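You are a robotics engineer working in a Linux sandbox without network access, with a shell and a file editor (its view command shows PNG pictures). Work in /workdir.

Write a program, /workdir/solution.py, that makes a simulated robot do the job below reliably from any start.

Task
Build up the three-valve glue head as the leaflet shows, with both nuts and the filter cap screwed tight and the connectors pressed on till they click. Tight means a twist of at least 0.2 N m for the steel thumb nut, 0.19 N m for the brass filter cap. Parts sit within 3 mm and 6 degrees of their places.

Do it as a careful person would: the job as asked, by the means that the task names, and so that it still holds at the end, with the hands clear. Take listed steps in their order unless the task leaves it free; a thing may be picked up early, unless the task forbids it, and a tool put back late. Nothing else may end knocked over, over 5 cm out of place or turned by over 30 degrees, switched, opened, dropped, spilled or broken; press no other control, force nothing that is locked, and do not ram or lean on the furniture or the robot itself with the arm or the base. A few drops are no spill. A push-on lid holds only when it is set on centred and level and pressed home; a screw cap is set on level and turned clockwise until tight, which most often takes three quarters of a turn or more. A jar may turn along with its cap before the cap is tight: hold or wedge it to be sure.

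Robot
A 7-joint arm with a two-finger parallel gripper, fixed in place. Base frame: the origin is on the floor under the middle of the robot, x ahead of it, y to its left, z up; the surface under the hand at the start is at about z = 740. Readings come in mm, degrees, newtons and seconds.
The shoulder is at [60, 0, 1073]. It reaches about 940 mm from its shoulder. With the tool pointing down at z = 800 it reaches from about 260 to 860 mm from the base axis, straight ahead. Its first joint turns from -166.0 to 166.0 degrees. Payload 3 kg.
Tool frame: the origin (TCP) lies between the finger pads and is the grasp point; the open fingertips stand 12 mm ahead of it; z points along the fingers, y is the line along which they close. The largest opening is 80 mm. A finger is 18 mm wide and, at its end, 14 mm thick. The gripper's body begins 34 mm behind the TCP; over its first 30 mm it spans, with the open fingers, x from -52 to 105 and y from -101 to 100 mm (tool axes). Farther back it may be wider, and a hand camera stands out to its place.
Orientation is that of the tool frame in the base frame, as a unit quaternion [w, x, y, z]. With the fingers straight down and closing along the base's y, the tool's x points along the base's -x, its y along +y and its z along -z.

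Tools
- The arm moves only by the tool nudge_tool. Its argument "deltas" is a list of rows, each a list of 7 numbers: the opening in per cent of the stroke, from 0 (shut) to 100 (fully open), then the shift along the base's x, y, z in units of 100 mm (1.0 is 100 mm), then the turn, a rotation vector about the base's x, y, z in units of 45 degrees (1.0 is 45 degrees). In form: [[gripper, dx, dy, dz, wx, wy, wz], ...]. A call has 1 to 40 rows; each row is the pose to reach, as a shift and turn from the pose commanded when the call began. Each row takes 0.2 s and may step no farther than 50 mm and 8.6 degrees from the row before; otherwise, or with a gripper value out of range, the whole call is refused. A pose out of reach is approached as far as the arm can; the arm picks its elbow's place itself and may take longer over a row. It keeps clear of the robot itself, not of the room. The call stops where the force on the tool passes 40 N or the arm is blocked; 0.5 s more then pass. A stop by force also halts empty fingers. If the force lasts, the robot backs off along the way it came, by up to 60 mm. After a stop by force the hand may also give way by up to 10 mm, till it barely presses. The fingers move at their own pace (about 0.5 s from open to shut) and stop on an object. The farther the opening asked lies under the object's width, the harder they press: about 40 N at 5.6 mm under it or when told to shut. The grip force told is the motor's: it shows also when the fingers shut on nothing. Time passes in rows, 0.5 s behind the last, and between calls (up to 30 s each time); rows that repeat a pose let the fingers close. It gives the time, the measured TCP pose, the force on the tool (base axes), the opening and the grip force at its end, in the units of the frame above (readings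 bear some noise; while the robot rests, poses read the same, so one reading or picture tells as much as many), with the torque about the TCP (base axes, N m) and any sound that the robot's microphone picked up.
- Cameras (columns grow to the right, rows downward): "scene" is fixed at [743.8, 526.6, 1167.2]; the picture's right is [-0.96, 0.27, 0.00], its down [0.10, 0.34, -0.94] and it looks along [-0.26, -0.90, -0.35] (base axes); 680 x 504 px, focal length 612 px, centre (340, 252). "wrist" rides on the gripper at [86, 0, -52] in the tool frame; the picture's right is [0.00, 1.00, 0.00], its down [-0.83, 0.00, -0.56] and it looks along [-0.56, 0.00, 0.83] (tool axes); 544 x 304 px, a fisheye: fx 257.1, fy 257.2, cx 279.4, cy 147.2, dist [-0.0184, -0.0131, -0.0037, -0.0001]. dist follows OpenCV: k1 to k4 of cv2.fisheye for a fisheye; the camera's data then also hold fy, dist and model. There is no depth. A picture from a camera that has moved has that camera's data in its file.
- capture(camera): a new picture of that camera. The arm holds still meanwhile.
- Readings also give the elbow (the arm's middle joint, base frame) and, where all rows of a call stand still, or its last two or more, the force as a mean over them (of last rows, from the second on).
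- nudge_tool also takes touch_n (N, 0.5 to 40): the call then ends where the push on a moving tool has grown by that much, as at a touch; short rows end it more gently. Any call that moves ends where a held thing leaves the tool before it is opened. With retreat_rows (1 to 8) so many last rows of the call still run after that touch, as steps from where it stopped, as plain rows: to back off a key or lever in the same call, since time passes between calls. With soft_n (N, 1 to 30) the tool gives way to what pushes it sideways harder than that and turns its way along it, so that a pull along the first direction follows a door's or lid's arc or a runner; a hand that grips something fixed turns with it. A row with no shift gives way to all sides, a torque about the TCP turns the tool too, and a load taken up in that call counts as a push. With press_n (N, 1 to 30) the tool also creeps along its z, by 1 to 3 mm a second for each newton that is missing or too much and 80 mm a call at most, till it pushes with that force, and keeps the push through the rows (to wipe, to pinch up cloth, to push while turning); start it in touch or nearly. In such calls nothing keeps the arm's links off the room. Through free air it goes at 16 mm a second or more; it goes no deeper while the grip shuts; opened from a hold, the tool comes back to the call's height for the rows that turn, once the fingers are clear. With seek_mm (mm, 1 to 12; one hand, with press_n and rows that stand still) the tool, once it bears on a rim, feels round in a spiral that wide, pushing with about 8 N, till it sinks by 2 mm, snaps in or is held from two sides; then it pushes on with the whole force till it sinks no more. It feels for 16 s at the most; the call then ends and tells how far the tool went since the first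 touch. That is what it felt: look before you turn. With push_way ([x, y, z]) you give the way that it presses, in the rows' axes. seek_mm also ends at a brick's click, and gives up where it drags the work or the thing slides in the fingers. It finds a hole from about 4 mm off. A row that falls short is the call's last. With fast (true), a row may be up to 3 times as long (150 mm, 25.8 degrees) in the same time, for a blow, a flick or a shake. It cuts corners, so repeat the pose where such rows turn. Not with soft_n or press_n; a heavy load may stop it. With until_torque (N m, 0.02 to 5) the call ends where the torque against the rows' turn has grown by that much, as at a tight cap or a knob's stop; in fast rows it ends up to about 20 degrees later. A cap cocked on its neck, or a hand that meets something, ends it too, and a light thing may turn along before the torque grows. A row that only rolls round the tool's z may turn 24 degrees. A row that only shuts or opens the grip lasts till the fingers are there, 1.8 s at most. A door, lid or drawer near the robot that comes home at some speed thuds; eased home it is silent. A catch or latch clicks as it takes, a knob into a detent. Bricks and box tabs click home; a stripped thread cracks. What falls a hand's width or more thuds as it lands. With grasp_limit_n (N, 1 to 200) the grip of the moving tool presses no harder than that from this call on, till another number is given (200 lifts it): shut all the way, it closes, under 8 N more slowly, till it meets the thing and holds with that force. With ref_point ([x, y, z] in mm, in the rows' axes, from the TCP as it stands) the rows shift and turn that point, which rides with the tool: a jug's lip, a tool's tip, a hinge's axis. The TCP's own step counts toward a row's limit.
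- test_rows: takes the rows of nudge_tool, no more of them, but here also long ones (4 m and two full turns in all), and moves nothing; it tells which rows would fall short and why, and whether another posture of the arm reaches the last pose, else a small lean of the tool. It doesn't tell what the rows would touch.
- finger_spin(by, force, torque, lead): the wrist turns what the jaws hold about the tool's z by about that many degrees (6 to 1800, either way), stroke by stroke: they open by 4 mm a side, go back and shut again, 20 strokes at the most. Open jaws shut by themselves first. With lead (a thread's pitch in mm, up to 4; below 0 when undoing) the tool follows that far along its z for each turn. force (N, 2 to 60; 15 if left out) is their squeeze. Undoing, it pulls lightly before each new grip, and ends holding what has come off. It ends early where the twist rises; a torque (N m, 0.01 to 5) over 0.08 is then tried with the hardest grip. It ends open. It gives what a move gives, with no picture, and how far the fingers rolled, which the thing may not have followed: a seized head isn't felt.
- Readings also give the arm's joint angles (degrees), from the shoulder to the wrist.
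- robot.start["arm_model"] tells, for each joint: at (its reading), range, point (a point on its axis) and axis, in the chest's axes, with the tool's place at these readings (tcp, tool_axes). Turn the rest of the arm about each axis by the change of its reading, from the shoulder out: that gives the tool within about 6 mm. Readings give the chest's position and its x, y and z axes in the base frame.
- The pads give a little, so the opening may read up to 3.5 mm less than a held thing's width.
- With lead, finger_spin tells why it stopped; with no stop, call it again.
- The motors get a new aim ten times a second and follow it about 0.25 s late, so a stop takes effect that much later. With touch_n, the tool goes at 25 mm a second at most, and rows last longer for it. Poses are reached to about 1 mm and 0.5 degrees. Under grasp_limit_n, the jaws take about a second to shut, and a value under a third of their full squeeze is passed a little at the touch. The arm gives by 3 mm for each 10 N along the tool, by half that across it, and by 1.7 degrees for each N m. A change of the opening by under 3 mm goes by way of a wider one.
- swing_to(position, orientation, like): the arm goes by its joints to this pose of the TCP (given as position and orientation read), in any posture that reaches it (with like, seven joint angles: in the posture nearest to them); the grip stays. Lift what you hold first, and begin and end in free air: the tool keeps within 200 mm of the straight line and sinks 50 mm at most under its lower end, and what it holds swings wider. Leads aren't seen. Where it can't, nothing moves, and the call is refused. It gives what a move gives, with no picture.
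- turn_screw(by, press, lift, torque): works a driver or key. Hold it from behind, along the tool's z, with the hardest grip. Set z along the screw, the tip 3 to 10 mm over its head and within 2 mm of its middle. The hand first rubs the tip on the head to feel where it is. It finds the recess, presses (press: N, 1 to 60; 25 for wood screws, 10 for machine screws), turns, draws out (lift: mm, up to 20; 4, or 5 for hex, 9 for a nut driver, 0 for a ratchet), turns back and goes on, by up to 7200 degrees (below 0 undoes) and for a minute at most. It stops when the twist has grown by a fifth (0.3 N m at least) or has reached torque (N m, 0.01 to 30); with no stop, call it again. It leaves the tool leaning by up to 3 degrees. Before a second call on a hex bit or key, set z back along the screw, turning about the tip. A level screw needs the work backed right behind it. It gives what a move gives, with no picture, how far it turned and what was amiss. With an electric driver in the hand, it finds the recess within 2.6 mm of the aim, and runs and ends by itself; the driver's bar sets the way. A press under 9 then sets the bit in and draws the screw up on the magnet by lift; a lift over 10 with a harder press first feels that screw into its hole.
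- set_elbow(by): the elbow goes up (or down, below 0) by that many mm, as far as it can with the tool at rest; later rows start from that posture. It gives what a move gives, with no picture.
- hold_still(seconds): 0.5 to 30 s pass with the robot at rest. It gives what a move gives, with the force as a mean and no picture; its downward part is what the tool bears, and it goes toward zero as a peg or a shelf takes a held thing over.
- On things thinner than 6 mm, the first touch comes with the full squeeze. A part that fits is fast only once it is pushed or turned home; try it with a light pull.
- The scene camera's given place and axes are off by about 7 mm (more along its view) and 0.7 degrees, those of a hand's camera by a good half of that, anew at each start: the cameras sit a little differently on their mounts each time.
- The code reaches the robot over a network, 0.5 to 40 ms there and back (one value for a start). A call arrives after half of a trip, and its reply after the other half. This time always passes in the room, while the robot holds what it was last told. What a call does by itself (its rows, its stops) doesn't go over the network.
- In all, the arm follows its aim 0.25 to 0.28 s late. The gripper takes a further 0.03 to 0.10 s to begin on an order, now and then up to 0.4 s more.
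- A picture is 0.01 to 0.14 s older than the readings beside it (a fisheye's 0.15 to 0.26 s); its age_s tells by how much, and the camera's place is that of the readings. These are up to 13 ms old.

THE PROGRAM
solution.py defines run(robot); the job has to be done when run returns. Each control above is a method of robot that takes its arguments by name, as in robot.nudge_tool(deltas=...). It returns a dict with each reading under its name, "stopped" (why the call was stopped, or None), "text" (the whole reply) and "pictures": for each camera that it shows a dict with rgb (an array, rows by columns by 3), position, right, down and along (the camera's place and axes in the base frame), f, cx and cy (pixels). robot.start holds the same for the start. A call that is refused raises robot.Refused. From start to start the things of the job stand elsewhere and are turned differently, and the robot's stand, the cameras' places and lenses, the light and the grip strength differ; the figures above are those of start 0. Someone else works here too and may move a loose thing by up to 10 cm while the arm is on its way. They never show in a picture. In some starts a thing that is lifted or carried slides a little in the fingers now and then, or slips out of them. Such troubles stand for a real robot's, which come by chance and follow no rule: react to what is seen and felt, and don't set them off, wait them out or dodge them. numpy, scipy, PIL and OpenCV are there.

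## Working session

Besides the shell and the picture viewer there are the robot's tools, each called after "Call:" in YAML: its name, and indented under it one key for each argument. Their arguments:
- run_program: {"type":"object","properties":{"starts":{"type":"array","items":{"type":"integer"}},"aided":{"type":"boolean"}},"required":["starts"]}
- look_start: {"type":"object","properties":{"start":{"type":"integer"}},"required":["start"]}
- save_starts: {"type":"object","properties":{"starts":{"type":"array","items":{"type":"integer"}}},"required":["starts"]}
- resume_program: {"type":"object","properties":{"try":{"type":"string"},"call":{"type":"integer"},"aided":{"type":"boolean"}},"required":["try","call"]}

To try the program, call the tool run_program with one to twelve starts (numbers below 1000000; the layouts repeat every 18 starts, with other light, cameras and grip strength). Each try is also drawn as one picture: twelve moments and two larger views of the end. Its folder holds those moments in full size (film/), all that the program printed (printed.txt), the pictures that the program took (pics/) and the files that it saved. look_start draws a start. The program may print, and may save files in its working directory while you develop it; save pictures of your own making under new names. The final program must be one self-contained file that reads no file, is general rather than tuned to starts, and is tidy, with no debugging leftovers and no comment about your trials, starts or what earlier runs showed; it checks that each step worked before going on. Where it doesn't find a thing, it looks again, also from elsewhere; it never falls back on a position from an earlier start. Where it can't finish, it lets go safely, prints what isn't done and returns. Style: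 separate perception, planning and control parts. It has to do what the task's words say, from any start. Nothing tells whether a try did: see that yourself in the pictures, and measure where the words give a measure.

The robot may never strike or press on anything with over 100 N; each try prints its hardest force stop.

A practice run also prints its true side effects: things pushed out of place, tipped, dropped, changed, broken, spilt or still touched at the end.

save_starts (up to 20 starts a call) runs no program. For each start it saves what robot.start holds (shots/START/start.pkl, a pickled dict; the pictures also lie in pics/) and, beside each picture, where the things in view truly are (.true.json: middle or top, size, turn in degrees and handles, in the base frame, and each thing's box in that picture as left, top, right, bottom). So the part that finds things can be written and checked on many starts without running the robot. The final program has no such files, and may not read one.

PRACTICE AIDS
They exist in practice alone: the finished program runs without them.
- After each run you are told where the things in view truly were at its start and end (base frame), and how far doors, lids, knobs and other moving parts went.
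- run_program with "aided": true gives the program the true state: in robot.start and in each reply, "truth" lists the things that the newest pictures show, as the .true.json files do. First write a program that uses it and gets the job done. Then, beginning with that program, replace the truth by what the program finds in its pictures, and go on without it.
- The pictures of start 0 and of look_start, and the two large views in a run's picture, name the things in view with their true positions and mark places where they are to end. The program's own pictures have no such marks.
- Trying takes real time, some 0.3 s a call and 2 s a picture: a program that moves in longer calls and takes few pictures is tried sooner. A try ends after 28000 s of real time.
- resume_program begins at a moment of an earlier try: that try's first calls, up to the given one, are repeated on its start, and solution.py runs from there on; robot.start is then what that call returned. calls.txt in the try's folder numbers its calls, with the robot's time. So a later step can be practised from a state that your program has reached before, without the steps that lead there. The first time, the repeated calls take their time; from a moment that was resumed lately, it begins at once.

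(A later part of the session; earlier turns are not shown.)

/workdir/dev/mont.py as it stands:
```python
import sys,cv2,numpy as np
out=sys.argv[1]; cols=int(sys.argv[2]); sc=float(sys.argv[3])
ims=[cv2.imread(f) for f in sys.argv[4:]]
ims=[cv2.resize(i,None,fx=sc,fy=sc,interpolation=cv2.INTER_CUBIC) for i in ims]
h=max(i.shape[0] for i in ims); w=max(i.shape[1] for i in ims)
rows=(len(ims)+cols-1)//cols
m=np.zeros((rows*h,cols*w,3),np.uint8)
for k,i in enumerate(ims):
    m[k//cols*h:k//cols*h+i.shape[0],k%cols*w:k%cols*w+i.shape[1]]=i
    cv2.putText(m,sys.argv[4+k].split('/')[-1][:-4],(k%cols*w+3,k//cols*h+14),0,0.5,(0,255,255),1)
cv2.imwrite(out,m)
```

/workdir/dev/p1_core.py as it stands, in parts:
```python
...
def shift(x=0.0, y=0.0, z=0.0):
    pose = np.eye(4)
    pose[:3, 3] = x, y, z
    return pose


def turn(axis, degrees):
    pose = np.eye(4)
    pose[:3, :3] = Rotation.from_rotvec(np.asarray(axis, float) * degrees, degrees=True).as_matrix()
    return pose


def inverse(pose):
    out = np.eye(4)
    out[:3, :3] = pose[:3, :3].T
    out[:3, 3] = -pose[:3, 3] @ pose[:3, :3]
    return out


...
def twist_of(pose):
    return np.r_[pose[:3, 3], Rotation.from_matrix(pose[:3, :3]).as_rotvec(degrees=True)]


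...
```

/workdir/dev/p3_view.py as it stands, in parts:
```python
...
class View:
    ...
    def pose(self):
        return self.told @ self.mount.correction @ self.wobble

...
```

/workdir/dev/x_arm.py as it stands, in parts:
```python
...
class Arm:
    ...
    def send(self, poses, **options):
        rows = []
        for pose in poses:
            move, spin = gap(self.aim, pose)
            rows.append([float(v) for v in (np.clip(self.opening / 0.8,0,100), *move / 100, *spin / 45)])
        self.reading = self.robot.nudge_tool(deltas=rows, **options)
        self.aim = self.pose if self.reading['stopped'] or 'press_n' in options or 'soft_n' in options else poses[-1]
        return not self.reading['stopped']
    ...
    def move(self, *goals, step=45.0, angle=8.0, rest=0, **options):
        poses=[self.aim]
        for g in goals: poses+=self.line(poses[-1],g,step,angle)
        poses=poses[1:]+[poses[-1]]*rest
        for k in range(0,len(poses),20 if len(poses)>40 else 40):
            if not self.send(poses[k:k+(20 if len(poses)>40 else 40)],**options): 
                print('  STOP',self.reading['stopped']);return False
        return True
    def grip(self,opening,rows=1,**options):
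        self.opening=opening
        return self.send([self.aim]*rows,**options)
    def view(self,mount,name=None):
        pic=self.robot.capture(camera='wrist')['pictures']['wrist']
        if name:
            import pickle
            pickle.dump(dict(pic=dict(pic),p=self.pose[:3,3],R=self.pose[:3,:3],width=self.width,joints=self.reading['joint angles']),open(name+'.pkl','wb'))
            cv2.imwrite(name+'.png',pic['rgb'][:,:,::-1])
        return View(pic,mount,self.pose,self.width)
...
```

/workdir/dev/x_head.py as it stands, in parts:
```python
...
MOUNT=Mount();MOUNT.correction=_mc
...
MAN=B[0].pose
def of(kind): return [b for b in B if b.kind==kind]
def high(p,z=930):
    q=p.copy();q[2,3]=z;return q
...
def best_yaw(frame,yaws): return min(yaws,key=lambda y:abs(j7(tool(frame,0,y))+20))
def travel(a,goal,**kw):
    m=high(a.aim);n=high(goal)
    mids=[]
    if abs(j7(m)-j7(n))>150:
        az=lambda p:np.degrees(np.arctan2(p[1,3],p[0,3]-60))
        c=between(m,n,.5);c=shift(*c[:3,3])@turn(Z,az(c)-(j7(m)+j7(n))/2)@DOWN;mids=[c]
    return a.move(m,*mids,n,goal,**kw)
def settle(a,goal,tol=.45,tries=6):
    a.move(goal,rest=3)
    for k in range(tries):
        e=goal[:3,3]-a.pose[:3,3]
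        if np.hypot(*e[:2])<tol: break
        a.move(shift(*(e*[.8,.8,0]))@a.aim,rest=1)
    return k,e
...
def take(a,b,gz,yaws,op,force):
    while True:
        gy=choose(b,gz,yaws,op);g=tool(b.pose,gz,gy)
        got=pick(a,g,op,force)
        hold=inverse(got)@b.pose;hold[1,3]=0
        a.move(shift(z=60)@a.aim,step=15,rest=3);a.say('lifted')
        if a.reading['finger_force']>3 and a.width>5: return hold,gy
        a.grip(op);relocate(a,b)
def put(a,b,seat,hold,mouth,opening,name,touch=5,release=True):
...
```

View /workdir/view/m.png

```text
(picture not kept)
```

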